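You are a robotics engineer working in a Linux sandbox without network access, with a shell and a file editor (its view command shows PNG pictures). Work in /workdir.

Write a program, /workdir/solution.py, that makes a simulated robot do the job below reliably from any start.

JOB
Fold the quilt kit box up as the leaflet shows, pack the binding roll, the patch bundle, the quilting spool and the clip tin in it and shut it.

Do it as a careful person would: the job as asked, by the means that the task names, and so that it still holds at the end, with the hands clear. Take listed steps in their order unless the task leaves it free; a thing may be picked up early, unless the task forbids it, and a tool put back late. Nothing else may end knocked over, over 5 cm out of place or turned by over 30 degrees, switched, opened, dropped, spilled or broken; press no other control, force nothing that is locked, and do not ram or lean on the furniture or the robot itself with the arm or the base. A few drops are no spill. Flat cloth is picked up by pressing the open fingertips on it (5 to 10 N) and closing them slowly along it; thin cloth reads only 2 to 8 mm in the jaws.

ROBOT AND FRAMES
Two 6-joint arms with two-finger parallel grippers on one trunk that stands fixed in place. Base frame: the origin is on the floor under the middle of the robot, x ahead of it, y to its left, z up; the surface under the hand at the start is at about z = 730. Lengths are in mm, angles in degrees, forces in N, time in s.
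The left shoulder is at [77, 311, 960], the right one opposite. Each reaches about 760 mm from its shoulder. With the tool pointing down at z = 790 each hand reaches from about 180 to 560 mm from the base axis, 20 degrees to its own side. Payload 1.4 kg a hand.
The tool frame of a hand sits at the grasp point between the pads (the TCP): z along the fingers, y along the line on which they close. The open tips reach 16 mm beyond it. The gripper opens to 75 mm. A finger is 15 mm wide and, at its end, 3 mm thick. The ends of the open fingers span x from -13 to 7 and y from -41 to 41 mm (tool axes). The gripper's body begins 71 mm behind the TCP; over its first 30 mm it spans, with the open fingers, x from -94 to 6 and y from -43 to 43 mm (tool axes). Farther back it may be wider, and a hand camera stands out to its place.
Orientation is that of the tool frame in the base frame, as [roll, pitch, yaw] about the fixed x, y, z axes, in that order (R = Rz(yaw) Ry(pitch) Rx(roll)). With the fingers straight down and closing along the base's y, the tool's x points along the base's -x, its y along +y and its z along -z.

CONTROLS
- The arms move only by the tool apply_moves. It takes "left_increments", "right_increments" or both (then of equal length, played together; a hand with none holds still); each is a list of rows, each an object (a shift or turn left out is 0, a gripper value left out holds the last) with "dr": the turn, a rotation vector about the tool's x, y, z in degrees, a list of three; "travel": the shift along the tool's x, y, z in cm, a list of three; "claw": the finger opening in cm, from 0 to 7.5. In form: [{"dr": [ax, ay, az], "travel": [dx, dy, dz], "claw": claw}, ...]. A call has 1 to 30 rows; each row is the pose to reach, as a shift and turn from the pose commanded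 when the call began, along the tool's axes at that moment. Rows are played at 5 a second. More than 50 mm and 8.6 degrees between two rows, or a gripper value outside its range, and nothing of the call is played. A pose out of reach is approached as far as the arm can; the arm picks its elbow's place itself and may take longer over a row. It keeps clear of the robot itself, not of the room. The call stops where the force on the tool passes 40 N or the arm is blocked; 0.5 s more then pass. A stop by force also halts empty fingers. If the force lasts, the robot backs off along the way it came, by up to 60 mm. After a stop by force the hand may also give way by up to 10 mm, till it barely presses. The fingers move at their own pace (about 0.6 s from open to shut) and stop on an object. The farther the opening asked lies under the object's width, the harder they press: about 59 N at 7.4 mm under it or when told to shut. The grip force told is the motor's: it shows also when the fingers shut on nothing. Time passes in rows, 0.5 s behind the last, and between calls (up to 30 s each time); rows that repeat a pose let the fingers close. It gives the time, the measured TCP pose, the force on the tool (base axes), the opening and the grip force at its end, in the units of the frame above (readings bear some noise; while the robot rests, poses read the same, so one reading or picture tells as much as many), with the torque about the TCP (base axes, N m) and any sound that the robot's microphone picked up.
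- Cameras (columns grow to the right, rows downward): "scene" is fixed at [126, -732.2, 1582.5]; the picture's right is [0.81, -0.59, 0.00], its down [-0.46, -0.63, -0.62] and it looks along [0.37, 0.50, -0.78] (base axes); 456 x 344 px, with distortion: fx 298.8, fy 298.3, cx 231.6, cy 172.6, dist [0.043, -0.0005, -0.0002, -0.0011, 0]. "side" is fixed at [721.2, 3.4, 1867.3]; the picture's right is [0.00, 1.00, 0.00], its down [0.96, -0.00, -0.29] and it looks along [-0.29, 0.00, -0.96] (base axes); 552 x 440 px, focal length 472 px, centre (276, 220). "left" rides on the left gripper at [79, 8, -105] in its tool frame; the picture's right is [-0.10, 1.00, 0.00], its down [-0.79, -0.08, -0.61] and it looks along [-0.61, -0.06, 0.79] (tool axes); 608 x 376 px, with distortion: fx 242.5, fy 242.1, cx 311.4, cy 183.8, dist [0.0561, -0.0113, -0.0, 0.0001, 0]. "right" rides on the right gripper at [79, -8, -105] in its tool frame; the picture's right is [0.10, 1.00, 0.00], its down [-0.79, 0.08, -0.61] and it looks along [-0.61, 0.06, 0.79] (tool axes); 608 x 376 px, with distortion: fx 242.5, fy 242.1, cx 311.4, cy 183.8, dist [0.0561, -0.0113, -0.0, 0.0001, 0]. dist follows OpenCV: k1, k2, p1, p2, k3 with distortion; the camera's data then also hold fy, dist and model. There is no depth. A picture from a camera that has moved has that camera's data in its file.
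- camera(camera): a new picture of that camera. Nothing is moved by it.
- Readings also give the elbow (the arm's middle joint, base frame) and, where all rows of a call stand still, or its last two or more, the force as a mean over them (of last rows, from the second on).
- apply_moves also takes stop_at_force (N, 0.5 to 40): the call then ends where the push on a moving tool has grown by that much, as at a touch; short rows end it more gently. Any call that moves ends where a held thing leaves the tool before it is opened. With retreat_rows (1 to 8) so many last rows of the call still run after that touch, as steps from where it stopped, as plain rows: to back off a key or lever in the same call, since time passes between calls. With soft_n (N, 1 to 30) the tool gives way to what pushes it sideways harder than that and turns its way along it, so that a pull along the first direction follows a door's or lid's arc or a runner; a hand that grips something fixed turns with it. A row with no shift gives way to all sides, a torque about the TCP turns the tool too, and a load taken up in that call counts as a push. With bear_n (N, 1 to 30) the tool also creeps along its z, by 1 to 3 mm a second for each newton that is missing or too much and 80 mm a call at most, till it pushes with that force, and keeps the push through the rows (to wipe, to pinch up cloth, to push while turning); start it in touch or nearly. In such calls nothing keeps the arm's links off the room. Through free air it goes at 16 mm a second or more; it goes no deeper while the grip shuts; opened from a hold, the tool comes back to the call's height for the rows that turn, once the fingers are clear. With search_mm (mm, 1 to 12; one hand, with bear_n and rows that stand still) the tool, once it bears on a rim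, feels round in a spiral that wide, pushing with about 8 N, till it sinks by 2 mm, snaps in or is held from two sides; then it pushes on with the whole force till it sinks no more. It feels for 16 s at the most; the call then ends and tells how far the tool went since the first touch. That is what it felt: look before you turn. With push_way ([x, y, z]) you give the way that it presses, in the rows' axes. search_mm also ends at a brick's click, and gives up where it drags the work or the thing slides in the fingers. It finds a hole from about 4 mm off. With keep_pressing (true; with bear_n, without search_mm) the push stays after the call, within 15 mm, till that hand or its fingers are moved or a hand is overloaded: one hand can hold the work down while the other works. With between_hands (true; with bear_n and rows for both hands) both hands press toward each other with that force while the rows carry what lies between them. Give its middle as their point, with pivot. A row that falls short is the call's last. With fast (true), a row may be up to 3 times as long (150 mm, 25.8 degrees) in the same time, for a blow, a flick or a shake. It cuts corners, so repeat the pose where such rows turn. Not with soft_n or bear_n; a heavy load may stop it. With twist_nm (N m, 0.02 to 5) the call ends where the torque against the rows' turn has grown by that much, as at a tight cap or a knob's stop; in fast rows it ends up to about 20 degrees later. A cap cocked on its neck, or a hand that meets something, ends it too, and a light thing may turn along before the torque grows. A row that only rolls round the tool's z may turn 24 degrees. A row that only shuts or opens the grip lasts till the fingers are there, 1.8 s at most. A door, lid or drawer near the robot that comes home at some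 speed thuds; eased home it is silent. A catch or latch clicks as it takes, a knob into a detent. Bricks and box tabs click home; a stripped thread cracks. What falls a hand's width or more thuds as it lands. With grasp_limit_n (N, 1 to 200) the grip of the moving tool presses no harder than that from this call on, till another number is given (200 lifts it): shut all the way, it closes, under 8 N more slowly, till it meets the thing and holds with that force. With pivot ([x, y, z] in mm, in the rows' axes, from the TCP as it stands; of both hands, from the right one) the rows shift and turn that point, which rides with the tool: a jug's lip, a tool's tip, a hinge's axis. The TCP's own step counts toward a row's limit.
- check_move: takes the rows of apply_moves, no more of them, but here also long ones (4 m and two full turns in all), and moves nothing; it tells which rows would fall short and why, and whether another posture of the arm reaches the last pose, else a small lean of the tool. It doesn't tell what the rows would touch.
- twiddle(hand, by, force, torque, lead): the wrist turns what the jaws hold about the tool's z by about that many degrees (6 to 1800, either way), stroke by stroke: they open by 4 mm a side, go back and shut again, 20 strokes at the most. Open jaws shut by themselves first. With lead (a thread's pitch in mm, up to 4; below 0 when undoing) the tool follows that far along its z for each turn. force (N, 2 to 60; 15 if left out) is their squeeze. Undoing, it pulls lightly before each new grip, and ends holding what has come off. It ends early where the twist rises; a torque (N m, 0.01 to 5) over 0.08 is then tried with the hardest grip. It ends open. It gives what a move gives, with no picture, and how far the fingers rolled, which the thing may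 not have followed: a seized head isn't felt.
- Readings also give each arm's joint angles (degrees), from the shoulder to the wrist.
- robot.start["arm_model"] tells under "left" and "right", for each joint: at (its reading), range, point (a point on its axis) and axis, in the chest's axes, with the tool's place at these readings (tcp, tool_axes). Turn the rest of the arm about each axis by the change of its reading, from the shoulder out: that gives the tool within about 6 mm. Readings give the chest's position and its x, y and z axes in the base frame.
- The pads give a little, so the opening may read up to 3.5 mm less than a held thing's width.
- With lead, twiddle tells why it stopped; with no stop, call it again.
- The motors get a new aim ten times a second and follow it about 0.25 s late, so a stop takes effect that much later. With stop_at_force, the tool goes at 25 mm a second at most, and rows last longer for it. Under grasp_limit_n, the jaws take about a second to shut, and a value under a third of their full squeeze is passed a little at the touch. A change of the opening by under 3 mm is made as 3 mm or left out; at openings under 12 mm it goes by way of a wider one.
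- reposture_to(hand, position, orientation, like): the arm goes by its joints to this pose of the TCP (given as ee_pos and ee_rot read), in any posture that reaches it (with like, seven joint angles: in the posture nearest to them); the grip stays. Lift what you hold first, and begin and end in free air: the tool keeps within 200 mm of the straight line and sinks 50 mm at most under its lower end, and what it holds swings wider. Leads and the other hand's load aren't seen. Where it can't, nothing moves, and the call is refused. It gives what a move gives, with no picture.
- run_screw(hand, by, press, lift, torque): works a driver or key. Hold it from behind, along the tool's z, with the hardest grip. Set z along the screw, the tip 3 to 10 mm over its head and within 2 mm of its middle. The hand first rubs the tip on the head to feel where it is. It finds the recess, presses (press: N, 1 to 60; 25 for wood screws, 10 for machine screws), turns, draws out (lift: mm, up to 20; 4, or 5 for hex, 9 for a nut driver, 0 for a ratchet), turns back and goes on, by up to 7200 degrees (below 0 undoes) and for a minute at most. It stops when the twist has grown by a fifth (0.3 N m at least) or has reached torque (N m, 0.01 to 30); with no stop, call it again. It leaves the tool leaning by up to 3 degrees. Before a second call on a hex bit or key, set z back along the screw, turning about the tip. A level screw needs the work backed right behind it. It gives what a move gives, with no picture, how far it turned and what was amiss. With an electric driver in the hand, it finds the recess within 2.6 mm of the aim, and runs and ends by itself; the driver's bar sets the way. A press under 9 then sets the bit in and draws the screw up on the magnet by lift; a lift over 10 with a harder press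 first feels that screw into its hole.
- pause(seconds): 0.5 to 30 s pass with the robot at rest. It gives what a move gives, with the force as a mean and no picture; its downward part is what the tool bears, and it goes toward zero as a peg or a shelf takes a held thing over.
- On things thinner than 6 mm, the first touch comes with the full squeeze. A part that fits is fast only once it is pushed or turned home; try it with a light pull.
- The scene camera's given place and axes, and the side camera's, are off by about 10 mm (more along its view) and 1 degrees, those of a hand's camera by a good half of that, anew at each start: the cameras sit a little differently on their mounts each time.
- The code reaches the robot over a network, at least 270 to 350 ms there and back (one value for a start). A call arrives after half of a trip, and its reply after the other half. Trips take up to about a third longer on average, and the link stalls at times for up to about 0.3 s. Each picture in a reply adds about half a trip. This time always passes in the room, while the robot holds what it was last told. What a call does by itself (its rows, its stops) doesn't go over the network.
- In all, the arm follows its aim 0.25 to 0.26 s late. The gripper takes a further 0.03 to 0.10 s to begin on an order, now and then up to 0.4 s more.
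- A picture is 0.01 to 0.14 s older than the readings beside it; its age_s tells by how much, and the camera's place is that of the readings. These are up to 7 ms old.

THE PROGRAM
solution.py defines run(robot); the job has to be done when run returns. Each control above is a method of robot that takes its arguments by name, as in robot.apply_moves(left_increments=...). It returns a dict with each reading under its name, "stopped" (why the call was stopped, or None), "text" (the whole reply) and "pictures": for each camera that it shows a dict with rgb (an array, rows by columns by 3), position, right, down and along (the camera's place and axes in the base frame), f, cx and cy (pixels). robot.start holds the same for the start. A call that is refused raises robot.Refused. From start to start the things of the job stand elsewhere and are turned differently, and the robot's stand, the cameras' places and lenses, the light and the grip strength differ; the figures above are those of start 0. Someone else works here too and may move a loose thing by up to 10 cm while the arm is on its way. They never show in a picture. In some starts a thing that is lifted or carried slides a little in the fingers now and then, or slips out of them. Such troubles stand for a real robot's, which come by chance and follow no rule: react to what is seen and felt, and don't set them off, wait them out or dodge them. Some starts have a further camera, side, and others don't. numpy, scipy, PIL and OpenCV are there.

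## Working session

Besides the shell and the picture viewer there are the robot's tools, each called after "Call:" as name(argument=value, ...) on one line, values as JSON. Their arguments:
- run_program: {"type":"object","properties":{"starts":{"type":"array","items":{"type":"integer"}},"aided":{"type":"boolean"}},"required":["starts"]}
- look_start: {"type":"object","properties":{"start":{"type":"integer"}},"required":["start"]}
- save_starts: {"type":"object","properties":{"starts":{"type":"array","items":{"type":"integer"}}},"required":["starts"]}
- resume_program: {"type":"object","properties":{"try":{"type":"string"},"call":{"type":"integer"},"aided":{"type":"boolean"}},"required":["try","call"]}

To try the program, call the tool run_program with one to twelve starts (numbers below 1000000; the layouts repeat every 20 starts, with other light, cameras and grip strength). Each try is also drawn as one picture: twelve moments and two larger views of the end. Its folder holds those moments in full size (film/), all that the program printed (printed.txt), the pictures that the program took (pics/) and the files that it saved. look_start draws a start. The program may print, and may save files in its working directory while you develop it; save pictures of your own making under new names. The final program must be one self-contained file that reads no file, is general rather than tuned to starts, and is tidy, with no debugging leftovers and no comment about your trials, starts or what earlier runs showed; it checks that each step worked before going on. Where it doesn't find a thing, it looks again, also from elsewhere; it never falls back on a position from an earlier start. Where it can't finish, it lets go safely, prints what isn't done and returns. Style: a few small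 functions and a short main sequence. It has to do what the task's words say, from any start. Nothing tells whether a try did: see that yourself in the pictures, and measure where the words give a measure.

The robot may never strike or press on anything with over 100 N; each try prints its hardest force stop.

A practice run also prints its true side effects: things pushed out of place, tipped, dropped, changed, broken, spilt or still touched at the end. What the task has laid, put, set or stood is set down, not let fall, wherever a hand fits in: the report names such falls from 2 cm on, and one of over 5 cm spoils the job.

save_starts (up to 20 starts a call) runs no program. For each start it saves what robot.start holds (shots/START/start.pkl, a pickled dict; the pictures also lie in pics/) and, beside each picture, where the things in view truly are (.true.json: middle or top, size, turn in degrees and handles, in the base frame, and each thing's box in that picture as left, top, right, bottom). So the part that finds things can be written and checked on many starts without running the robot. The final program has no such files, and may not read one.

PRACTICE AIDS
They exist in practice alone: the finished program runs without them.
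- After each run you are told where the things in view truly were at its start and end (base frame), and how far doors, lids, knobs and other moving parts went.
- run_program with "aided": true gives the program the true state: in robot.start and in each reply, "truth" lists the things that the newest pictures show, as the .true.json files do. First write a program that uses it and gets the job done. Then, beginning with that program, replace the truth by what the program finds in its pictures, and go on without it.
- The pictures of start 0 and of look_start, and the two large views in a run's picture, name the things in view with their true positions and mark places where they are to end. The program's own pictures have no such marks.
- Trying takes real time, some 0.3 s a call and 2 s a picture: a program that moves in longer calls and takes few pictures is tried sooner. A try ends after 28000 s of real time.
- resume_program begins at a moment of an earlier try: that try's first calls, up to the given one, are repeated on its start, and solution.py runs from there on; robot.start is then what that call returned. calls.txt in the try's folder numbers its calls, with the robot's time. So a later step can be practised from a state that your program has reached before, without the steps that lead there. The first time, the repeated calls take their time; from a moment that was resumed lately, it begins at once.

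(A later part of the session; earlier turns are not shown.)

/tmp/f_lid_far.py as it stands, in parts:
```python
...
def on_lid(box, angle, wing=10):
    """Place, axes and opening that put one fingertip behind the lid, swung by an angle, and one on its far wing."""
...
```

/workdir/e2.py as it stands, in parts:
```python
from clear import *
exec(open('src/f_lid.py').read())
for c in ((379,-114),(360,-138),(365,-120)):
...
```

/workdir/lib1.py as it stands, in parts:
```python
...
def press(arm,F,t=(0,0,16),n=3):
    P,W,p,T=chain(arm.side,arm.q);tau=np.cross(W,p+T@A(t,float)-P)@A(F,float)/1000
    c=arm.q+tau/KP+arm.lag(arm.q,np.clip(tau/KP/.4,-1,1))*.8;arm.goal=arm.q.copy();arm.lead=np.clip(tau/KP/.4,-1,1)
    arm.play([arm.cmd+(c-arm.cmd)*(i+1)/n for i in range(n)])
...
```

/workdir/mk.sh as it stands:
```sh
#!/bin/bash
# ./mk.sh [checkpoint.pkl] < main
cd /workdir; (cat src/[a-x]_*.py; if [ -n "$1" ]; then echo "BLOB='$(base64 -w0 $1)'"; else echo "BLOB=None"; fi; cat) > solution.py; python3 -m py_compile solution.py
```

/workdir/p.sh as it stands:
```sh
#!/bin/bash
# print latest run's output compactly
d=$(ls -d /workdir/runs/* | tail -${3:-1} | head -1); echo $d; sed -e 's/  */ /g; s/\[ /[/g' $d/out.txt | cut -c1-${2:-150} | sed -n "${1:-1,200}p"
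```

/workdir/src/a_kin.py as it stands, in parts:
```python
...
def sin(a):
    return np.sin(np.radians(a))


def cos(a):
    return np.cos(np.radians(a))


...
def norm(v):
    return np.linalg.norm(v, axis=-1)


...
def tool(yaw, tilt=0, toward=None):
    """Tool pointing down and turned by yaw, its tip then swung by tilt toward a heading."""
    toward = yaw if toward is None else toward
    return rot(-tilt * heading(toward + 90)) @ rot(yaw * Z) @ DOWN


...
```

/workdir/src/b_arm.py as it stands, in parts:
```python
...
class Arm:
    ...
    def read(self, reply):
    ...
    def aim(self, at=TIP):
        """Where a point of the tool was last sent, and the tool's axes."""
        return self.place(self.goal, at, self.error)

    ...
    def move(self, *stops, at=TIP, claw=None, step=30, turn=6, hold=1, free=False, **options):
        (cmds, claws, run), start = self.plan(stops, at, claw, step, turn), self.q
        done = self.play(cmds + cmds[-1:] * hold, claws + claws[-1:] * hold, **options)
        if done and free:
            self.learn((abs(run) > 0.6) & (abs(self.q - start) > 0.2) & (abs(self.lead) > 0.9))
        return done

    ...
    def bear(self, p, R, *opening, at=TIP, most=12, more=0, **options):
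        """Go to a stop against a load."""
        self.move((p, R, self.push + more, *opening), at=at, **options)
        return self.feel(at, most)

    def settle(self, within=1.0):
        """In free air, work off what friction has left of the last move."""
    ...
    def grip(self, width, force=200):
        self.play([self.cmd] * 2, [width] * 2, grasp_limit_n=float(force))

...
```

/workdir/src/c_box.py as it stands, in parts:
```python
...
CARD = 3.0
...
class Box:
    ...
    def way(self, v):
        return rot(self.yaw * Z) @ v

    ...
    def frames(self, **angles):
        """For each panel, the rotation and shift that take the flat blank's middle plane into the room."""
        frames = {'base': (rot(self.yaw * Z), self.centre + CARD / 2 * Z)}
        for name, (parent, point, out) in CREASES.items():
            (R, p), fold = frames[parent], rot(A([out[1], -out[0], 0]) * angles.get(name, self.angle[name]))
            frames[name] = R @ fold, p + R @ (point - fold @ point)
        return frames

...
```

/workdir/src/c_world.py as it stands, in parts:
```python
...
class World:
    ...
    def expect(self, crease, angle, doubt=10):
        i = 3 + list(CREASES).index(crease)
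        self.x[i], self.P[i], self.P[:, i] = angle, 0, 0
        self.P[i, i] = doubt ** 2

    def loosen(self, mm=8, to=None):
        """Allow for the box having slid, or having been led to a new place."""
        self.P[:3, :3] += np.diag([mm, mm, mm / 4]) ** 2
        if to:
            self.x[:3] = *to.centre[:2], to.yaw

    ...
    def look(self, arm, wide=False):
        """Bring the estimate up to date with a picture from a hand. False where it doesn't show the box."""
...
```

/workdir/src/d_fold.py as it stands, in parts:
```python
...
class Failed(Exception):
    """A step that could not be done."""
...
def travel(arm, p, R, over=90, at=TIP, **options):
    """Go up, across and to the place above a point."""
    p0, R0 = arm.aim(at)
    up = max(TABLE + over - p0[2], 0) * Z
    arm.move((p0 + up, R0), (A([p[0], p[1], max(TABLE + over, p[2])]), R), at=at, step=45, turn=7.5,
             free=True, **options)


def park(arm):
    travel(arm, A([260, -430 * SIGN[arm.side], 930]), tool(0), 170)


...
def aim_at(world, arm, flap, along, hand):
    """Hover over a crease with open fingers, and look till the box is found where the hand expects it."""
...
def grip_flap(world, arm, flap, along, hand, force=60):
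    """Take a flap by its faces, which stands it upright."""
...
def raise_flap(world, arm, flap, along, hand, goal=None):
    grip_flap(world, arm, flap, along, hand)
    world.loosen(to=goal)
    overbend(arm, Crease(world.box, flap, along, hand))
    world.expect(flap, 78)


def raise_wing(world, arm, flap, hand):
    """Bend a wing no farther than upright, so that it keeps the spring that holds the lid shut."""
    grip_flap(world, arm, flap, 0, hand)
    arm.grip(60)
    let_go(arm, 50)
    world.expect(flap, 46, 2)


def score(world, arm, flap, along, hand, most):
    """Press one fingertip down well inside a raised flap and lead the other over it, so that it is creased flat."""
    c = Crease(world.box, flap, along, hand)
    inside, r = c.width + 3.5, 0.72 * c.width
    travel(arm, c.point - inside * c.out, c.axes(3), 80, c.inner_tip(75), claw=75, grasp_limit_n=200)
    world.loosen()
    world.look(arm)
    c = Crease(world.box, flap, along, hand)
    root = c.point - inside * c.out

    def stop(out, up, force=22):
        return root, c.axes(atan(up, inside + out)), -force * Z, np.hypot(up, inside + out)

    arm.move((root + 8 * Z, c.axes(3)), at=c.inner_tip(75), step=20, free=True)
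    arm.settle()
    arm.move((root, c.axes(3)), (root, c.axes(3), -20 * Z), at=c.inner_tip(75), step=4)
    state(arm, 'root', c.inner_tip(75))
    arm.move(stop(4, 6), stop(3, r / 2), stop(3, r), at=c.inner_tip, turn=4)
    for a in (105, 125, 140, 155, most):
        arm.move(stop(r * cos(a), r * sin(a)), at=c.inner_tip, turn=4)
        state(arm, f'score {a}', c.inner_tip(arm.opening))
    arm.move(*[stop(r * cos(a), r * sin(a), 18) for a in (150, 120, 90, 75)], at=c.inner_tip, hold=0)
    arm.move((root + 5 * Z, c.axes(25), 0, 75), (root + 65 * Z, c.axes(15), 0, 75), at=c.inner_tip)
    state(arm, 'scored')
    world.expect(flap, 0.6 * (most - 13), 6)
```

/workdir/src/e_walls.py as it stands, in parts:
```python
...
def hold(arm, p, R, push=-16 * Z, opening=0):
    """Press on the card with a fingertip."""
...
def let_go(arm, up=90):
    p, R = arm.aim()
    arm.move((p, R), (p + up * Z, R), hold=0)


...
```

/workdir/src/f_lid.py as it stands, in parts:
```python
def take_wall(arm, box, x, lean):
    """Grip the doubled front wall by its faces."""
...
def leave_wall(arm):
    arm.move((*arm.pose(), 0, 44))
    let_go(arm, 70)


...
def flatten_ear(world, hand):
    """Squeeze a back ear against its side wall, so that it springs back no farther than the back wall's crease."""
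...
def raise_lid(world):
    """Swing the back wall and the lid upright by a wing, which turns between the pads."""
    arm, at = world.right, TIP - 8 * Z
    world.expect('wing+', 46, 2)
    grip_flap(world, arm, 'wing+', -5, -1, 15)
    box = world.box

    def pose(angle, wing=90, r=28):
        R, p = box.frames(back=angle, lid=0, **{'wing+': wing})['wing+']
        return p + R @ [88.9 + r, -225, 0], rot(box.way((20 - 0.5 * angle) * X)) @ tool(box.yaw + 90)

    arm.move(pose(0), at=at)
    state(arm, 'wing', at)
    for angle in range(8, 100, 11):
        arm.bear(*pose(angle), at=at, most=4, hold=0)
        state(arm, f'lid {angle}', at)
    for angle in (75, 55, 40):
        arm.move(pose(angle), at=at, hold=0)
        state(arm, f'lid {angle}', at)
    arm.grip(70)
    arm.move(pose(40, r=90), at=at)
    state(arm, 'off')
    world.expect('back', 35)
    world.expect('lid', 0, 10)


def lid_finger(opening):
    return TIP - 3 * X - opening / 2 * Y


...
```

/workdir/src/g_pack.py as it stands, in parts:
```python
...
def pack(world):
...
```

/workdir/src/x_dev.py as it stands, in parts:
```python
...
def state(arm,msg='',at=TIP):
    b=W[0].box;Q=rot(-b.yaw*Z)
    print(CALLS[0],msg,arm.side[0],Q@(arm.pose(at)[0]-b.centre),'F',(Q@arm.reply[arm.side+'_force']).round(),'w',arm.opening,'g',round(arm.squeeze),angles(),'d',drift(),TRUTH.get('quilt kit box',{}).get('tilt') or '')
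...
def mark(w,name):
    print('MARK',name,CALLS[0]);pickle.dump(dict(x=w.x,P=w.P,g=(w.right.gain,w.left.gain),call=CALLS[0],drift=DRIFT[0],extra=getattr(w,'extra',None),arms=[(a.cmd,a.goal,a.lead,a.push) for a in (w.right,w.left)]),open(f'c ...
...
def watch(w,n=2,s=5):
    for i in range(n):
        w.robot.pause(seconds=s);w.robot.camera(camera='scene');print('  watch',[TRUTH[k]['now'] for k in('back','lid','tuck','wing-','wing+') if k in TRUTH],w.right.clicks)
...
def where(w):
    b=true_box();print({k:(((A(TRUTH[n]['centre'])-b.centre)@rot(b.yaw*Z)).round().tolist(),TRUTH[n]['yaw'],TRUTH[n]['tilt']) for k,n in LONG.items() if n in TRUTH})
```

Call:
resume_program(try="092_start16", call=591, aided=true)

```text
start 16: the program ran to its end; ended at 1128 s after 7 calls; force stops 0; side effects: kit box front is still touched; picture: runs/094_start16/film.png
truly, at the start (base frame, mm): quilt kit box middle [431.0, -170.0, 731.0], turned 176.0 degrees; binding roll middle [299.0, 189.0, 753.0], turned -90.0 degrees; quilt kit box inside top [431.0, -172.0, 733.0], turned 176.0 degrees; patch bundle middle [423.0, 125.0, 749.0], turned -86.0 degrees; quilting spool middle [326.0, 117.0, 755.0], turned -90.0 degrees; clip tin middle [401.0, 195.0, 747.0], turned -93.0 degrees; quilt kit box right front ear middle [321.0, -52.0, 731.0], turned to -0.0 degrees (shut 90.0, open 0.0); quilt kit box right side middle [313.0, -161.0, 731.0], turned to 0.0 degrees (shut 90.0, open 0.0); parts board middle [361.0, 157.0, 734.0], turned -90.0 degrees; quilt kit box front wall middle [439.0, -61.0, 731.0], turned to -0.0 degrees (shut 90.0, open 0.0); quilt kit box right back ear middle [305.0, -270.0, 731.0], turned to 0.0 degrees (shut 90.0, open 0.0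); quilt kit box wall top middle [441.0, -33.0, 731.0], turned to -0.0 degrees (shut 90.0, open 0.0); quilt kit box inner wall middle [444.0, -5.0, 731.0], turned to -0.0 degrees (shut 90.0, open 0.0); quilt kit box back wall middle [423.0, -279.0, 731.0], turned to -0.0 degrees (shut 90.0, open 0.0); quilt kit box right lid wing middle [307.0, -378.0, 731.0], turned to 0.0 degrees (shut 90.0, open 0.0); quilt kit box left front ear middle [558.0, -69.0, 731.0], turned to -0.0 degrees (shut 90.0, open 0.0)
truly, at the end (base frame, mm): quilt kit box middle [365.0, -118.0, 732.0], turned -179.0 degrees; binding roll middle [402.0, -98.0, 748.0], turned -123.0 degrees; quilt kit box inside top [365.0, -120.0, 733.0], turned -179.0 degrees; patch bundle middle [402.0, -157.0, 744.0], turned -89.0 degrees; quilting spool middle [327.0, -96.0, 750.0], turned -118.0 degrees; clip tin middle [327.0, -151.0, 743.0], turned -179.0 degrees; quilt kit box left side middle [458.0, -117.0, 757.0], turned to 91.5 degrees (shut 90.0, open 0.0); quilt kit box left back ear middle [431.0, -198.0, 756.0], turned to 90.9 degrees (shut 90.0, open 0.0); quilt kit box wall top middle [364.0, -37.0, 782.0], turned to 88.8 degrees (shut 90.0, open 0.0); quilt kit box inner wall middle [364.0, -41.0, 757.0], turned to 90.4 degrees (shut 90.0, open 0.0); quilt kit box front wall middle [364.0, -34.0, 757.0], turned to 89.4 degrees (shut 90.0, open 0.0); quilt kit box lid flap middle [368.0, -365.0, 857.0], turned to 99.3 degrees (shut 90.0, open 0.0); quilt kit box right lid wing middle [264.0, -309.0, 813.0], turned to 44.6 degrees (shut 90.0, open 0.0); quilt kit box back wall middle [366.0, -224.0, 745.0], turned to 32.4 degrees (shut 90.0, open 0.0); leaflet middle [709.0, -56.0, 863.0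], turned -89.0 degrees; quilt kit box lid middle [367.0, -312.0, 800.0], turned to -0.6 degrees (shut 90.0, open 0.0)
truly, parts that move: quilt kit box right front ear turns from 90 (shut) to 0 (open) degrees: -0 at the start, -0 to 90 on the way, 89.6 at the end; quilt kit box right side turns from 90 (shut) to 0 (open) degrees: 0 at the start, 0 to 89.8 on the way, 89.8 at the end; quilt kit box front wall turns from 90 (shut) to 0 (open) degrees: -0 at the start, -0 to 90.5 on the way, 89.4 at the end; quilt kit box right back ear turns from 90 (shut) to 0 (open) degrees: 0 at the start, 0 to 91.6 on the way, 91.6 at the end; quilt kit box wall top turns from 90 (shut) to 0 (open) degrees: -0 at the start, -0 to 90.2 on the way, 88.8 at the end; quilt kit box inner wall turns from 90 (shut) to 0 (open) degrees: -0 at the start, -0 to 91.3 on the way, 90.4 at the end; quilt kit box back wall turns from 90 (shut) to 0 (open) degrees: -0 at the start, -0.1 to 72.9 on the way, 32.4 at the end; quilt kit box right lid wing turns from 90 (shut) to 0 (open) degrees: 0 at the start, 0 to 44.6 on the way, 44.6 at the end
FAILED the box gives way under the finger
```

```bash
cd /workdir && ./p.sh 1,100 170 | grep -v 'None'
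```

```text
/workdir/runs/094_start16
593 look l 37 0 [374.1 -116.1 -0.6] moved [-2.3 2.3 0.6] d [2.8 0.3 -0.7] lid=-6(-0) tuck=95(99) wing-=51(45) back ear+=83(91)
tilt 50
598 hold l [90.5 36.1 25.3] F [-3. 3. 19.] w 73.7 g 0 front=89 top=89 inner=90 back=32 tuck=99 side-=90 front ear-=90 back ear-=92 wing-=45 side+=92 back ear+=91 wing+=52
FAILED the box gives way under the finger
```

```bash
cd /workdir && cp src/f_lid.py /tmp/f_lid_brace.py
python3 - <<'E'
s=open('src/f_lid.py').read()
a=s.index('def lid_finger')
s=s[:a]+'''def on_lid(box, angle):
    """Place and axes of a fingertip behind the lid when that has swung by an angle."""
    R, p = box.frames(back=min(angle, 89), lid=max(angle - 89, 0))['lid']
    lean = np.interp(angle, [30, 80, 115, 135], [8, 35, 35, 25])
    slope = max(angle, 110 - lean)
    return p + R @ [0, -293, -CARD / 2] + box.way([0, 35 * cos(slope), -35 * sin(slope)]), tool(box.yaw, lean, box.yaw + 90)


def on_tuck(box, back, rise, bend):
    """A point on the tuck's outer face, by how far the lid is pushed back, how it rises and how the tuck is bent."""
    y = -84.2 - back + 157.2 * cos(rise) + 28 * cos(bend - rise) + CARD / 2 * sin(bend - rise)
    return box(0, y, 51.6 + 157.2 * sin(rise) - 28 * sin(bend - rise) + CARD / 2 * cos(bend - rise))


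def swing_lid(arm, box):
    """Push the lid over from behind till its wings are inside the walls."""
    start = box.angle['back'] + box.angle['lid']
    p, R = on_lid(box, start)
    travel(arm, p - box.way(30 * Y), R, 210, claw=0, grasp_limit_n=30)
    arm.move((p - box.way(30 * Y), R), free=True)
    for angle in [*np.linspace(start, 125, 7), 134, 142, 150]:
        short = arm.bear(*on_lid(box, angle), most=6, hold=0)
        state(arm, f'shut {angle:.0f} {short} {arm.push}')
        if norm(short) > 18:
            raise Failed('the lid is stuck')


def back_up(arm, box):
    """Stand the open fingers on the table behind the box."""
    p, R = box(0, -107, 3), tool(box.yaw + 90, 30)
    arm.move((arm.pose()[0] + box.way([0, -25, 25]), arm.aim()[1]), (box(0, -135, 110), R), claw=70)
    arm.move((box(0, -125, 15), R), (p + 6 * Z, R), free=True)
    arm.settle(1.5)
    arm.move((p, R), (p, R, -14 * Z), step=4)
    state(arm, 'back')


def shut_lid(world):
    """Push the lid over, lead its tuck in behind the front wall and press it down."""
    left, right = world.left, world.right
    travel(left, world.box(-20, 130, 110), tool(world.box.yaw - 20, 40, world.box.yaw - 85), claw=75, grasp_limit_n=200)
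    world.loosen(3)
    world.look(left)
    box = world.box
    R = tool(box.yaw, 48, box.yaw - 90)
    hold(left, box(0, 80, 54), R, box.way([0, -3, -16]))
    swing_lid(right, box)
    mark(world, 'over')
    left.move(left.aim(), (box(0, 125, 85), R), (box(0, 115, 140), R), (on_tuck(box, 1, 35, 46), R))
    left.move((on_tuck(box, 1, 30, 46), R), (on_tuck(box, 2, 25, 54), R, -1.3 * Z), step=8)
    state(left, 'on tuck')
    back_up(right, box)
    mark(world, 'back')
    for back, rise, bend, more in ((4, 24, 66, 2), (6, 23, 80, 2), (6, 22, 93, 2), (6, 21, 103, 0.5), (6, 17, 103, 0), (6, 13, 101, 0)):
        short = left.bear(on_tuck(box, back, rise, bend), R, more=box.way(-more * Y), step=8)
        state(left, f'tuck {rise} {bend} {short} {left.push}')
    mark(world, 'in')
    left.move((box(0, 90, 64), R), (box(0, 90, 105), R), (box(0, 56, 100), R))
    state(left, 'off')
    for z in (85, 75, 65, 54, 53):
        short = left.bear(box(0, 56, z), R, more=-1.5 * Z, step=8)
        state(left, f'press {short} {left.push}')
    let_go(left, 60)
    right.move(right.aim(), (box(0, -135, 30), right.aim()[1]), (box(0, -150, 120), right.aim()[1]))
'''
s=s.replace("""    world.expect('wing+', 46, 2)
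    grip_flap(world, arm, 'wing+', -5, -1, 15)
    box = world.box
""","""    aim_at(world, arm, 'wing+', -5, -1)
    box = world.box
""").replace("""    arm.move(pose(0), at=at)
""","""    arm.move(pose(0), at=at, claw=30, free=True)
    arm.settle()
    arm.grip(0, 15)
""").replace("def pose(angle, wing=90, r=28):","def pose(angle, r=28):").replace("{'wing+': wing}","{'wing+': 91}")
open('src/f_lid.py','w').write(s)
s=open('src/d_fold.py').read()
a=s.index('def raise_wing');b=s.index('def score')
s=s[:a]+'''def raise_tuck(world, arm):
    """Bend the tuck no farther than upright, so that it keeps the spring that holds the lid shut."""
    grip_flap(world, arm, 'tuck', 20, -1)
    arm.grip(60)
    let_go(arm, 50)
    world.expect('tuck', 46, 2)


'''+s[b:]
open('src/d_fold.py','w').write(s)
E
./mk.sh runs/083_start16/ck_w2.pkl <<E
def main(w):
    R,L=w.right,w.left
    w.expect('wing-',45);w.expect('wing+',45)
    raise_flap(w,R,'wing-',0,-1);score(w,R,'wing-',0,-1,178)
    raise_flap(w,R,'wing+',0,1);score(w,R,'wing+',0,1,178);mark(w,'wings')
    raise_tuck(w,R);mark(w,'flaps')
    travel(R,w.box(-60,-120,190),tool(0),claw=75);w.loosen();w.look(R)
    take_wall(L,w.box,-60,15);L.move((*L.pose(),-8*Z))
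    flatten_ear(w,-1);flatten_ear(w,1);mark(w,'ears')
    raise_lid(w)
    leave_wall(L);travel(L,w.box(0,200,130),tool(-30))
    travel(R,w.box(-60,-200,260),tool(-20),claw=75);w.loosen();w.look(R);state(R)
    park(R);mark(w,'lidup')
    try: pack(w)
    finally: where(w)
    mark(w,'packed')
    shut_lid(w);watch(w,2)
E
```

```text
(no output)
```

Call:
resume_program(try="083_start16", call=402, aided=true)

```text
start 16: the program ran to its end; ended at 1001 s after 121 calls; force stops 0; side effects: none; picture: runs/095_start16/film.png
truly, at the start (base frame, mm): quilt kit box middle [431.0, -170.0, 731.0], turned 176.0 degrees; binding roll middle [299.0, 189.0, 753.0], turned -90.0 degrees; quilt kit box inside top [431.0, -172.0, 733.0], turned 176.0 degrees; patch bundle middle [423.0, 125.0, 749.0], turned -86.0 degrees; quilting spool middle [326.0, 117.0, 755.0], turned -90.0 degrees; clip tin middle [401.0, 195.0, 747.0], turned -93.0 degrees; quilt kit box right front ear middle [321.0, -52.0, 731.0], turned to -0.0 degrees (shut 90.0, open 0.0); quilt kit box right side middle [313.0, -161.0, 731.0], turned to 0.0 degrees (shut 90.0, open 0.0); parts board middle [361.0, 157.0, 734.0], turned -90.0 degrees; quilt kit box front wall middle [439.0, -61.0, 731.0], turned to -0.0 degrees (shut 90.0, open 0.0); quilt kit box right back ear middle [305.0, -270.0, 731.0], turned to 0.0 degrees (shut 90.0, open 0.0); quilt kit box wall top middle [441.0, -33.0, 731.0], turned to -0.0 degrees (shut 90.0, open 0.0); quilt kit box inner wall middle [444.0, -5.0, 731.0], turned to -0.0 degrees (shut 90.0, open 0.0); quilt kit box back wall middle [423.0, -279.0, 731.0], turned to -0.0 degrees (shut 90.0, open 0.0); quilt kit box right lid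 wing middle [307.0, -378.0, 731.0], turned to 0.0 degrees (shut 90.0, open 0.0); quilt kit box left front ear middle [558.0, -69.0, 731.0], turned to -0.0 degrees (shut 90.0, open 0.0)
truly, at the end (base frame, mm): quilt kit box middle [372.0, -127.0, 732.0], turned 178.0 degrees; binding roll middle [299.0, 189.0, 753.0], turned -90.0 degrees; quilt kit box inside top [372.0, -128.0, 733.0], turned 178.0 degrees; patch bundle middle [423.0, 125.0, 749.0], turned -86.0 degrees; quilting spool middle [326.0, 117.0, 755.0], turned -90.0 degrees; clip tin middle [401.0, 195.0, 747.0], turned -93.0 degrees; quilt kit box lid flap middle [360.0, -434.0, 746.0], turned to 43.4 degrees (shut 90.0, open 0.0); quilt kit box lid middle [363.0, -340.0, 731.0], turned to 0.0 degrees (shut 90.0, open 0.0); quilt kit box right lid wing middle [273.0, -339.0, 751.0], turned to 86.3 degrees (shut 90.0, open 0.0); quilt kit box left lid wing middle [450.0, -347.0, 751.0], turned to 95.0 degrees (shut 90.0, open 0.0); quilt kit box back wall middle [368.0, -236.0, 732.0], turned to -0.0 degrees (shut 90.0, open 0.0); quilt kit box right back ear middle [301.0, -214.0, 757.0], turned to 70.3 degrees (shut 90.0, open 0.0); quilt kit box left back ear middle [437.0, -222.0, 757.0], turned to 65.9 degrees (shut 90.0, open 0.0); quilt kit box right side middle [278.0, -123.0, 757.0], turned to 89.4 degrees (shut 90.0, open 0.0); quilt kit box left side middle [466.0, -131.0, 757.0], turned to 89.2 degrees (shut 90.0, open 0.0); parts board middle [361.0, 157.0, 734.0], turned -90.0 degrees
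truly, parts that move: quilt kit box right front ear turns from 90 (shut) to 0 (open) degrees: -0 at the start, -0 to -0 on the way, -0 at the end; quilt kit box right side turns from 90 (shut) to 0 (open) degrees: 0 at the start, 0 to 89.4 on the way, 89.4 at the end; quilt kit box front wall turns from 90 (shut) to 0 (open) degrees: -0 at the start, -0 to -0 on the way, -0 at the end; quilt kit box right back ear turns from 90 (shut) to 0 (open) degrees: 0 at the start, 0 to 70.7 on the way, 70.3 at the end; quilt kit box wall top turns from 90 (shut) to 0 (open) degrees: -0 at the start, -0 to 89.2 on the way, 89.2 at the end; quilt kit box inner wall turns from 90 (shut) to 0 (open) degrees: -0 at the start, -0 to 90 on the way, 90 at the end; quilt kit box back wall turns from 90 (shut) to 0 (open) degrees: -0 at the start, -0.1 to -0 on the way, -0 at the end; quilt kit box right lid wing turns from 90 (shut) to 0 (open) degrees: 0 at the start, 0 to 148.3 on the way, 86.3 at the end
FAILED the tuck does not come up
```

```bash
cd /workdir && ./p.sh 1,200 170 | grep -v ' ear r\| lid [0-9]* r\|down l\|gripped l\|score 1[0-5]\|view\|set l\|pinch\|root\|dragged'
```

```text
/workdir/runs/095_start16
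404 look r 43 0 [380.5 -130.7 -2.1] moved [-3.4 -0.6 -2.3] d [-4.5 -0.1 0.9] back ear-=60(71) back ear+=59(66) wing+=41(47)
409 clamp 47 r [-88.7 -227.9 19.7] F [-4. 1. -0.] w 2.0 g 48 top=89 inner=90 side-=89 back ear-=71 wing-=88 side+=89 back ear+=66 wing+=47 d [0.5 -1.1 -0.3] 1
411 bend 50 r [-83.4 -230. -1. ] F [-6. 1. 6.] w 2.0 g 49 wing-=138 d [6.5 -2.1 0.2] 
412 done r [-76.8 -231.8 63.1] F [-0. 2. -3.] w 25.4 g 0 wing-=71 d [3.5 -1.1 1.4] 
414 look r 46 0 [385.7 -130.9 -0.8] moved [5.2 -0.2 1.3] d [-1.7 -0.9 0.1] back ear-=60(71) back ear+=59(66) wing+=40(47)
425 score 178 r [-57.9 -231.6 9. ] F [5. -2. 24.] w 17.6 g 16 d [-2.7 -1.9 0.1] 
427 scored r [-77.2 -230.9 79.8] F [4. 0. 1.] w 74.5 g 0 wing-=86 d [-2.7 -1.9 0.1] 
429 look r 38 2 [377.2 -131.6 0.3] moved [-8.5 -0.8 1.1] d [5.8 -1.1 -1.1] back ear-=60(71) wing-=90(86) back ear+=59(66)
434 clamp 45 r [80.8 -225.2 12.6] F [7. -0. -2.] w 2.0 g 59 wing+=87 d [-9.2 -0.1 -0.4] 1
436 bend 54 r [86. -227.4 1.1] F [1. -1. 9.] w 2.0 g 59 wing+=143 d [-8.2 -2.1 0.2] 
437 done r [78.4 -231.7 51.7] F [-1. -1. -3.] w 26.1 g 0 wing+=74 d [-5.2 -8.1 -2.2] 
439 look r 38 0 [371.5 -138.5 -1.3] moved [-5.6 -6.9 -1.6] d [0.4 -1.3 -0.6] back ear-=60(71) wing-=90(86) back ear+=59(66)
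448 score 178 r [48.5 -228.2 4. ] F [-4. -0. 21.] w 16.8 g 1 wing+=172 d [1.4 -1.3 -0.6] 
450 scored r [76. -230.8 73.3] F [-0. -1. -4.] w 74.9 g 0 wing+=95 d [-0.6 -2.3 -1.1] 
MARK wings 450
452 look r 74 0 [371.4 -142.3 -2.3] moved [-0.1 -3.8 -1. ] d [-0.5 1.5 -0.1] back ear-=60(71) wing-=90(86) back ear+=59(66) wing+=99(95)
459 roll 28 r [-16. -291.7 3.3] F [3. -1. 17.] w 25.0 g 0 tuck=7 d [0.5 1.5 -0.1] 
462 look r 66 0 [372.3 -140.4 -2.3] moved [0.9 1.9 0. ] d [-0.3 -0.3 -0.1] tuck=1(7) back ear-=60(70) wing-=90(86) back ear+=59(66) wing+=99(95)
471 roll 28 r [-16.5 -291.4 3.6] F [1. -4. 18.] w 38.6 g 7 tuck=32 d [-0.3 3.7 -0.1] 
474 look r 68 0 [372.7 -136.7 -2.3] moved [0.4 3.8 -0.1] d [-0.8 -0.1 -0. ] tuck=4(10) back ear-=60(70) wing-=90(86) back ear+=59(66) wing+=100(95)
483 roll 28 r [-17.9 -292.7 3.7] F [1. -5. 17.] w 38.2 g 12 tuck=42 d [-0.8 1.9 -0. ] 
486 look r 66 0 [373.5 -133.6 -2.4] moved [0.8 3.1 -0.1] d [-1.6 -1.2 0. ] tuck=9(16) back ear-=60(70) wing-=90(86) back ear+=59(66) wing+=100(95)
492 roll 48 r [-18.7 -294.1 5.1] F [-2. -6. 17.] w 36.3 g 10 tuck=70 d [-1.6 -1.2 0. ] 
495 look r 50 0 [374.6 -129. -2.9] moved [1.1 4.6 -0.5] d [-2.7 -2.8 0.4] tuck=29(33) back ear-=60(70) wing-=90(86) back ear+=59(66) wing+=100(95)
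500 roll 32 r [-17.7 -292.4 3. ] F [2. -5. 12.] w 19.5 g 0 tuck=82 d [-1.7 -3.8 0.4] 
503 look r 62 0 [374.3 -127.6 -2.7] moved [-0.4 1.4 0.2] d [-2.3 -2.2 0.2] tuck=34(41) back ear-=60(70) wing-=89(86) back ear+=59(66) wing+=100(95)
506 roll 16 r [-19.1 -289.8 2.4] F [2. -3. 13.] w 25.4 g 2 d [-1.3 -3.2 0.2] 
509 look r 62 0 [373.5 -124.9 -2.8] moved [-0.8 2.7 -0. ] d [-1.5 -2.9 0.4] tuck=34(41) back ear-=60(70) wing-=89(86) back ear+=59(66) wing+=100(95)
515 roll 16 r [-17. -289.8 2.4] F [1. -2. 13.] w 25.7 g 2 d [-1.5 -3.9 0.4] 
518 look r 63 0 [373.2 -123. -2.8] moved [-0.3 1.9 0. ] d [-2.2 -2.8 0.4] tuck=34(41) back ear-=60(70) wing-=89(86) back ear+=59(66) wing+=100(95)
522 roll 32 r [-18.1 -289.2 2.9] F [3. -3. 13.] w 19.9 g 0 tuck=86 d [-2.2 -3.8 0.4] 
FAILED the tuck does not come up
```

```bash
cd /workdir && cat mk.sh p.sh && wc -l src/*.py && cat src/a_kin.py src/b_arm.py
```

```text
#!/bin/bash
# ./mk.sh [checkpoint.pkl] < main
cd /workdir; (cat src/[a-x]_*.py; if [ -n "$1" ]; then echo "BLOB='$(base64 -w0 $1)'"; else echo "BLOB=None"; fi; cat) > solution.py; python3 -m py_compile solution.py
#!/bin/bash
# print latest run's output compactly
d=$(ls -d /workdir/runs/* | tail -${3:-1} | head -1); echo $d; sed -e 's/  */ /g; s/\[ /[/g' $d/out.txt | cut -c1-${2:-150} | sed -n "${1:-1,200}p"
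  103 src/a_kin.py
  193 src/b_arm.py
   77 src/c_box.py
  106 src/c_eye.py
   73 src/c_things.py
   82 src/c_world.py
  195 src/d_fold.py
  144 src/e_walls.py
  134 src/f_lid.py
  113 src/g_pack.py
   79 src/x_dev.py
 1299 total
import re

import cv2
import numpy as np
from scipy.linalg import block_diag
from scipy.optimize import least_squares
from scipy.spatial.transform import Rotation

A = np.array
X, Y, Z = np.eye(3)
TABLE = 730.0
TIP = A([0, 0, 17.0])
DOWN = np.diag([-1.0, 1, -1])
WRIST = A([44, 0, 166.3])
SIGN = {'right': 1, 'left': -1}
LOW = A([-148, -88, 2, -88, 2, -118.0])
HIGH = A([173, 118, 175, 88, 178, 118.0])
STIFF = A([1.4, 1.4, 1.4, 0.22, 0.2, 0.2])
FLEX = A([0, 0, 0.11, 0.44, 0.44, 0.44])


def sin(a):
    return np.sin(np.radians(a))


def cos(a):
    return np.cos(np.radians(a))


def atan(y, x):
    return np.degrees(np.arctan2(y, x))


def norm(v):
    return np.linalg.norm(v, axis=-1)


def rot(v):
    """Rotation matrix of a rotation vector in degrees."""
    return cv2.Rodrigues(np.radians(A(v, float)))[0]


def unrot(R):
    return np.degrees(Rotation.from_matrix(R).as_rotvec())


def heading(a):
    return A([cos(a), sin(a), 0])


def tool(yaw, tilt=0, toward=None):
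    """Tool pointing down and turned by yaw, its tip then swung by tilt toward a heading."""
    toward = yaw if toward is None else toward
    return rot(-tilt * heading(toward + 90)) @ rot(yaw * Z) @ DOWN


def between(R0, R1, k):
    """Tool axes part of the way from R0 to R1, turning so that the wrist never passes its back side."""
    parts = []
    for R in (R0, R1):
        tilt = np.cross(-Z, R[:, 2])
        tilt *= atan(norm(tilt), -R[2, 2]) / max(norm(tilt), 1e-9)
        parts.append(np.r_[tilt, atan(*(rot(-tilt) @ R @ DOWN)[1::-1, 0])])
    v = parts[0] + (parts[1] - parts[0]) * k
    return rot(v[:3]) @ rot(v[3] * Z) @ DOWN


def shoulder(side):
    return A([60, -300.0 * SIGN[side], 960])


def chain(side, q):
    """Joint origins, joint axes, TCP and tool axes of an arm."""
    s, base = SIGN[side], shoulder(side)
    R = rot(s * q[0] * Z)
    p1 = base + 20 * R[:, 0]
    p2 = p1 + R @ rot(q[1] * Y) @ [0, 0, 264]
    p3 = p2 + R @ rot((q[1] + q[2]) * Y) @ [-60, 0, 245]
    R4 = R @ rot((q[1] + q[2] + q[3]) * Y)
    wrist = p3 + 74 * R4[:, 2]
    T = R4 @ rot(s * (q[4] - 90) * X) @ rot(s * q[5] * Z)
    axes = A([s * Z, R[:, 1], R[:, 1], R[:, 1], s * R4[:, 0], s * T[:, 2]])
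    return A([base, p1, p2, p3, wrist, wrist]), axes, wrist + T @ WRIST, T


def forward(side, q):
    return chain(side, q)[2:]


def inverse(side, p, T):
    """Joint angles for a TCP pose, and the least room left to full stretch or a joint's end."""
    s, w = SIGN[side], p - T @ WRIST - shoulder(side)
    a = atan(w[1], w[0])
    M = rot(-a * Z) @ T
    pitch = atan(M[0, 2], M[2, 2]) % 360
    r, h = np.hypot(w[0], w[1]) - 20 - 74 * sin(pitch), w[2] - 74 * cos(pitch)
    d, upper, fore = np.hypot(r, h), 264, np.hypot(60, 245)
    bend = np.degrees(np.arccos(np.clip((d * d - upper ** 2 - fore ** 2) / (2 * upper * fore), -1, 1)))
    q2 = atan(r, h) - atan(fore * sin(bend), upper + fore * cos(bend))
    q3 = bend + atan(60, 245)
    q5 = 90 - s * np.degrees(np.arcsin(np.clip(M[1, 2], -1, 1)))
    q = A([s * a, q2, q3, pitch - q2 - q3, q5, s * atan(M[1, 0], M[1, 1])])
    return q, min(upper + fore - d, (q - LOW).min(), (HIGH - q).min())


def gravity(side, q):
    """Torques that the arm's own weight puts on its joints."""
    points, axes, _, T = chain(side, q)
    masses = ((1, 1.5, points[1:3].mean(0)), (2, 1.0, points[2:4].mean(0)), (3, 0.8, points[4]),
              (5, 0.8, points[4] + T @ [10, 0, 70]))
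    return sum(-9.8e-3 * kg * np.cross(axes, at - points)[:, 2] * (np.arange(6) <= link) for link, kg, at in masses)


def drag(side, q):
    """How far friction lets each joint trail its command: rising (row 0) and falling (row 1)."""
    g2, g3 = abs(gravity(side, q)[1:3])
    return A([[0.3, 0.3 + 0.09 * g2, 0.1 + 0.15 * g3, 0.7, 0.8, 0.75],
              [0.3, 0.45 + 0.11 * g2, 0.15 + 0.2 * g3, 0.8, 0.8, 0.75]])


class Arm:
    """One arm, commanded by its joints so that friction, sag under a push and its errors are allowed for.

    The errors: six joint offsets, the shift and lean of its foot, the shift and turn of its camera.
    """

    def __init__(self, robot, side):
        self.robot, self.side = robot, side
        self.error, self.gain, self.clicks = np.zeros(17), np.ones((2, 6)), 0
        self.read(robot.start)
        self.restart()

    def read(self, reply):
        side = self.side
        self.reply, self.opening = reply, reply[side + '_opening']
        self.squeeze = reply[side + '_gripper_force']
        self.clicks += str(reply.get('heard')).count('click')
        q = np.delete(A(reply[side + '_joint angles']), 2)
        points, axes, p, R = chain(side, q)
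        seen = Rotation.from_euler('xyz', reply[side + '_ee_rot'], degrees=True).as_matrix()
        J = np.r_[np.radians(np.cross(axes, p - points)).T, axes.T, np.eye(6)]
        error = np.r_[reply[side + '_ee_pos'] - p, unrot(seen @ R.T), np.zeros(6)]
        self.q = q + np.linalg.lstsq(J, error, rcond=None)[0]

    def halt(self, cmd):
        self.cmd, self.goal, self.lead, self.push = cmd, self.q, np.zeros(6), np.zeros(3)

    def restart(self):
        """Make the place where the arm stands its commanded one."""
        p, R = forward(self.side, self.q)
        self.halt(self.q)
        angles = Rotation.from_matrix(R).as_euler('xyz', degrees=True)
        try:
            self.read(self.robot.reposture_to(hand=self.side, position=p.tolist(), orientation=angles.tolist(),
                                              like=np.insert(self.q, 2, 0).tolist()))
        except self.robot.Refused:
            pass

    def place(self, q, at, error):
        p, R = forward(self.side, q + error[:6] + FLEX * gravity(self.side, q))
        foot, lean = shoulder(self.side), rot([*error[9:11], 0])
        return foot + error[6:9] + lean @ (p + R @ at - foot), lean @ R

    def pose(self, at=TIP, error=None):
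        """Where a point of the tool is, and the tool's axes."""
        return self.place(self.q - 0.07 * (self.cmd - self.q), at, self.error if error is None else error)

    def aim(self, at=TIP):
        """Where a point of the tool was last sent, and the tool's axes."""
        return self.place(self.goal, at, self.error)

    def solve(self, p, R, at=TIP):
        """Joint readings that bring a point of the tool to a place, and the room left to the joints' ends."""
        foot, lean = shoulder(self.side), rot([*self.error[9:11], 0])
        q = inverse(self.side, foot + (p - R @ at - foot - self.error[6:9]) @ lean, lean.T @ R)
        return q[0] - self.error[:6] - FLEX * gravity(self.side, q[0]), q[1]

    def lag(self, q, lead):
        d = drag(self.side, q) * self.gain
        return lead * np.where(lead > 0, d[0], d[1])

    def learn(self, moved):
        d = drag(self.side, self.q)
        for j in np.flatnonzero(moved):
            k = int(self.lead[j] < 0)
            seen = (self.cmd[j] - self.q[j]) * np.sign(self.lead[j]) / d[k, j]
            self.gain[k, j] += 0.5 * (np.clip(seen, 0.4, 1.8) - self.gain[k, j])

    def increments(self, rows):
        """Rows of joint commands and openings, in the form that the robot takes."""
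        (p0, R0), steps = forward(self.side, self.cmd), []
        for cmd, claw in rows:
            p, R = forward(self.side, cmd)
            steps.append({'dr': unrot(R0.T @ R).tolist(), 'travel': (R0.T @ (p - p0) / 10).tolist()})
            if claw is not None:
                steps[-1]['claw'] = float(np.clip(claw, 0, 75)) / 10
        return {self.side + '_increments': steps}

    def play(self, cmds, claws, **options):
        """Play joint commands, one or more rows each. False if the robot cut them short."""
        rows, last = [], self.cmd
        for cmd, claw in zip(cmds, claws):
            (p0, R0), (p1, R1) = forward(self.side, last), forward(self.side, cmd)
            n = int(max(norm(p1 - p0) / 46, norm(unrot(R0.T @ R1)) / 7.8, abs(cmd - last).max() / 14)) + 1
            rows += [(last + (cmd - last) * (i + 1) / n, claw) for i in range(n)]
            last = cmd
        while rows:
            self.read(self.robot.apply_moves(**self.increments(rows[:30]), **options))
            note(self, rows[:30][-1][0])
            stop = re.search(r'stopped in row (\d+)', self.reply['text'])
            short = re.search(r'out of reach.*?row (\d+):.*?short by ([\d.]+) mm and ([\d.]+)', self.reply['text'])
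            if stop and 'held thing' in self.reply['text']:
                self.cmd, rows = self.q, rows[int(stop[1]) - 1:]
            elif self.reply['stopped']:
                self.halt(self.q)
                return False
            elif short:
                before, after = ([self.cmd] + [cmd for cmd, _ in rows])[int(short[1]) - 1:][:2]
                (p0, R0), (p, R) = forward(self.side, before), forward(self.side, after)
                left = (float(short[2]) + 3 * float(short[3])) / (norm(p - p0) + 3 * norm(unrot(R0.T @ R)) + 0.01)
                self.halt(after + (before - after) * min(left, 1))
                return False
            else:
                self.cmd, rows = rows[:30][-1][0], rows[30:]
        return True

    def plan(self, stops, at, claw=None, step=30, turn=6):
        """Joint commands and openings that lead a point of the tool through stops (place, axes, force, opening).

        A stop may leave out the force. With an opening, the fingers follow it and 'at' is a function of it.
        """
        width = self.opening
        point = at if callable(at) else lambda w: at
        (p0, R0), f0 = self.aim(point(width)), self.push
        run, cmds, claws = np.zeros(6), [], []
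        for p1, R1, *rest in stops:
            f1 = rest[0] + np.zeros(3) if rest else np.zeros(3)
            w1 = rest[1] if len(rest) > 1 else width
            swing = 2 * norm(unrot(R0.T @ between(R0, R1, 0.5)))
            n = int(max(norm(p1 - p0) / step, swing / turn, norm(f1 - f0) / 4, abs(w1 - width) / 8) - 0.01) + 1
            for k in np.arange(1, n + 1) / n:
                p, w = p0 + (p1 - p0) * k, width + (w1 - width) * k
                q, room = self.solve(p, between(R0, R1, k), point(w))
                if room < 1 and k == 1: print('REACH', self.side, p, q, room)
                points, axes = chain(self.side, q + self.error[:6])[:2]
                torque = np.cross(axes, p - points) @ (f0 + (f1 - f0) * k) / 1000
                d = q - self.goal
                run = np.where(run * d > 0, run + d, d)
                self.lead, self.goal = np.clip(self.lead + d / 0.15, -1, 1), q
                cmds.append(np.clip(q + 0.93 * self.lag(q, self.lead) + torque / STIFF, LOW + 0.5, HIGH - 0.5))
                claws.append(w if len(rest) > 1 else claw)
            p0, R0, f0, width = p1, R1, f1, w1
        self.push = f0
        return cmds, claws, run

    def move(self, *stops, at=TIP, claw=None, step=30, turn=6, hold=1, free=False, **options):
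        (cmds, claws, run), start = self.plan(stops, at, claw, step, turn), self.q
        done = self.play(cmds + cmds[-1:] * hold, claws + claws[-1:] * hold, **options)
        if done and free:
            self.learn((abs(run) > 0.6) & (abs(self.q - start) > 0.2) & (abs(self.lead) > 0.9))
        return done

    def feel(self, at, most):
        """Take what a point of the tool has fallen short by as a change of the load on it. Gives that way."""
        at = at(self.opening) if callable(at) else at
        here = self.pose(at)[0]
        points, axes = chain(self.side, self.q + self.error[:6])[:2]
        J, short = np.cross(axes, here - points), self.aim(at)[0] - here
        push = self.push + 0.7 * np.linalg.solve(np.radians(J.T) @ (J / STIFF[:, None]) / 1000 + 0.3 * np.eye(3), short)
        self.push = push * min(1, most / max(norm(push), 1))
        return short

    def bear(self, p, R, *opening, at=TIP, most=12, more=0, **options):
        """Go to a stop against a load."""
        self.move((p, R, self.push + more, *opening), at=at, **options)
        return self.feel(at, most)

    def settle(self, within=1.0):
        """In free air, work off what friction has left of the last move."""
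        for _ in range(3):
            (p, R), (p1, R1) = self.pose(), self.aim()
            if norm(p - p1) < within and norm(unrot(R.T @ R1)) < within:
                return
            error, start = self.goal - self.q, self.q
            way, off = np.sign(error), abs(error) > [0.05, 0.06, 0.06, 0.12, 0.15, 0.3]
            lag = abs(self.lag(self.goal, way))
            lead = np.maximum(0.8 * lag, np.minimum((self.cmd - self.q) * way, 1.5 * lag) - 0.25 * abs(error))
            cmd, self.lead = np.where(off, self.goal + way * lead, self.cmd), np.where(off, way, self.lead)
            self.play([(self.cmd + cmd) / 2, cmd, cmd], [None] * 3)
            self.learn(off & ((self.q - start) * way > 0.12))

    def grip(self, width, force=200):
        self.play([self.cmd] * 2, [width] * 2, grasp_limit_n=float(force))

    def picture(self):
        return Picture(self.robot.camera(camera=self.side)['pictures'][self.side], *forward(self.side, self.q))
```

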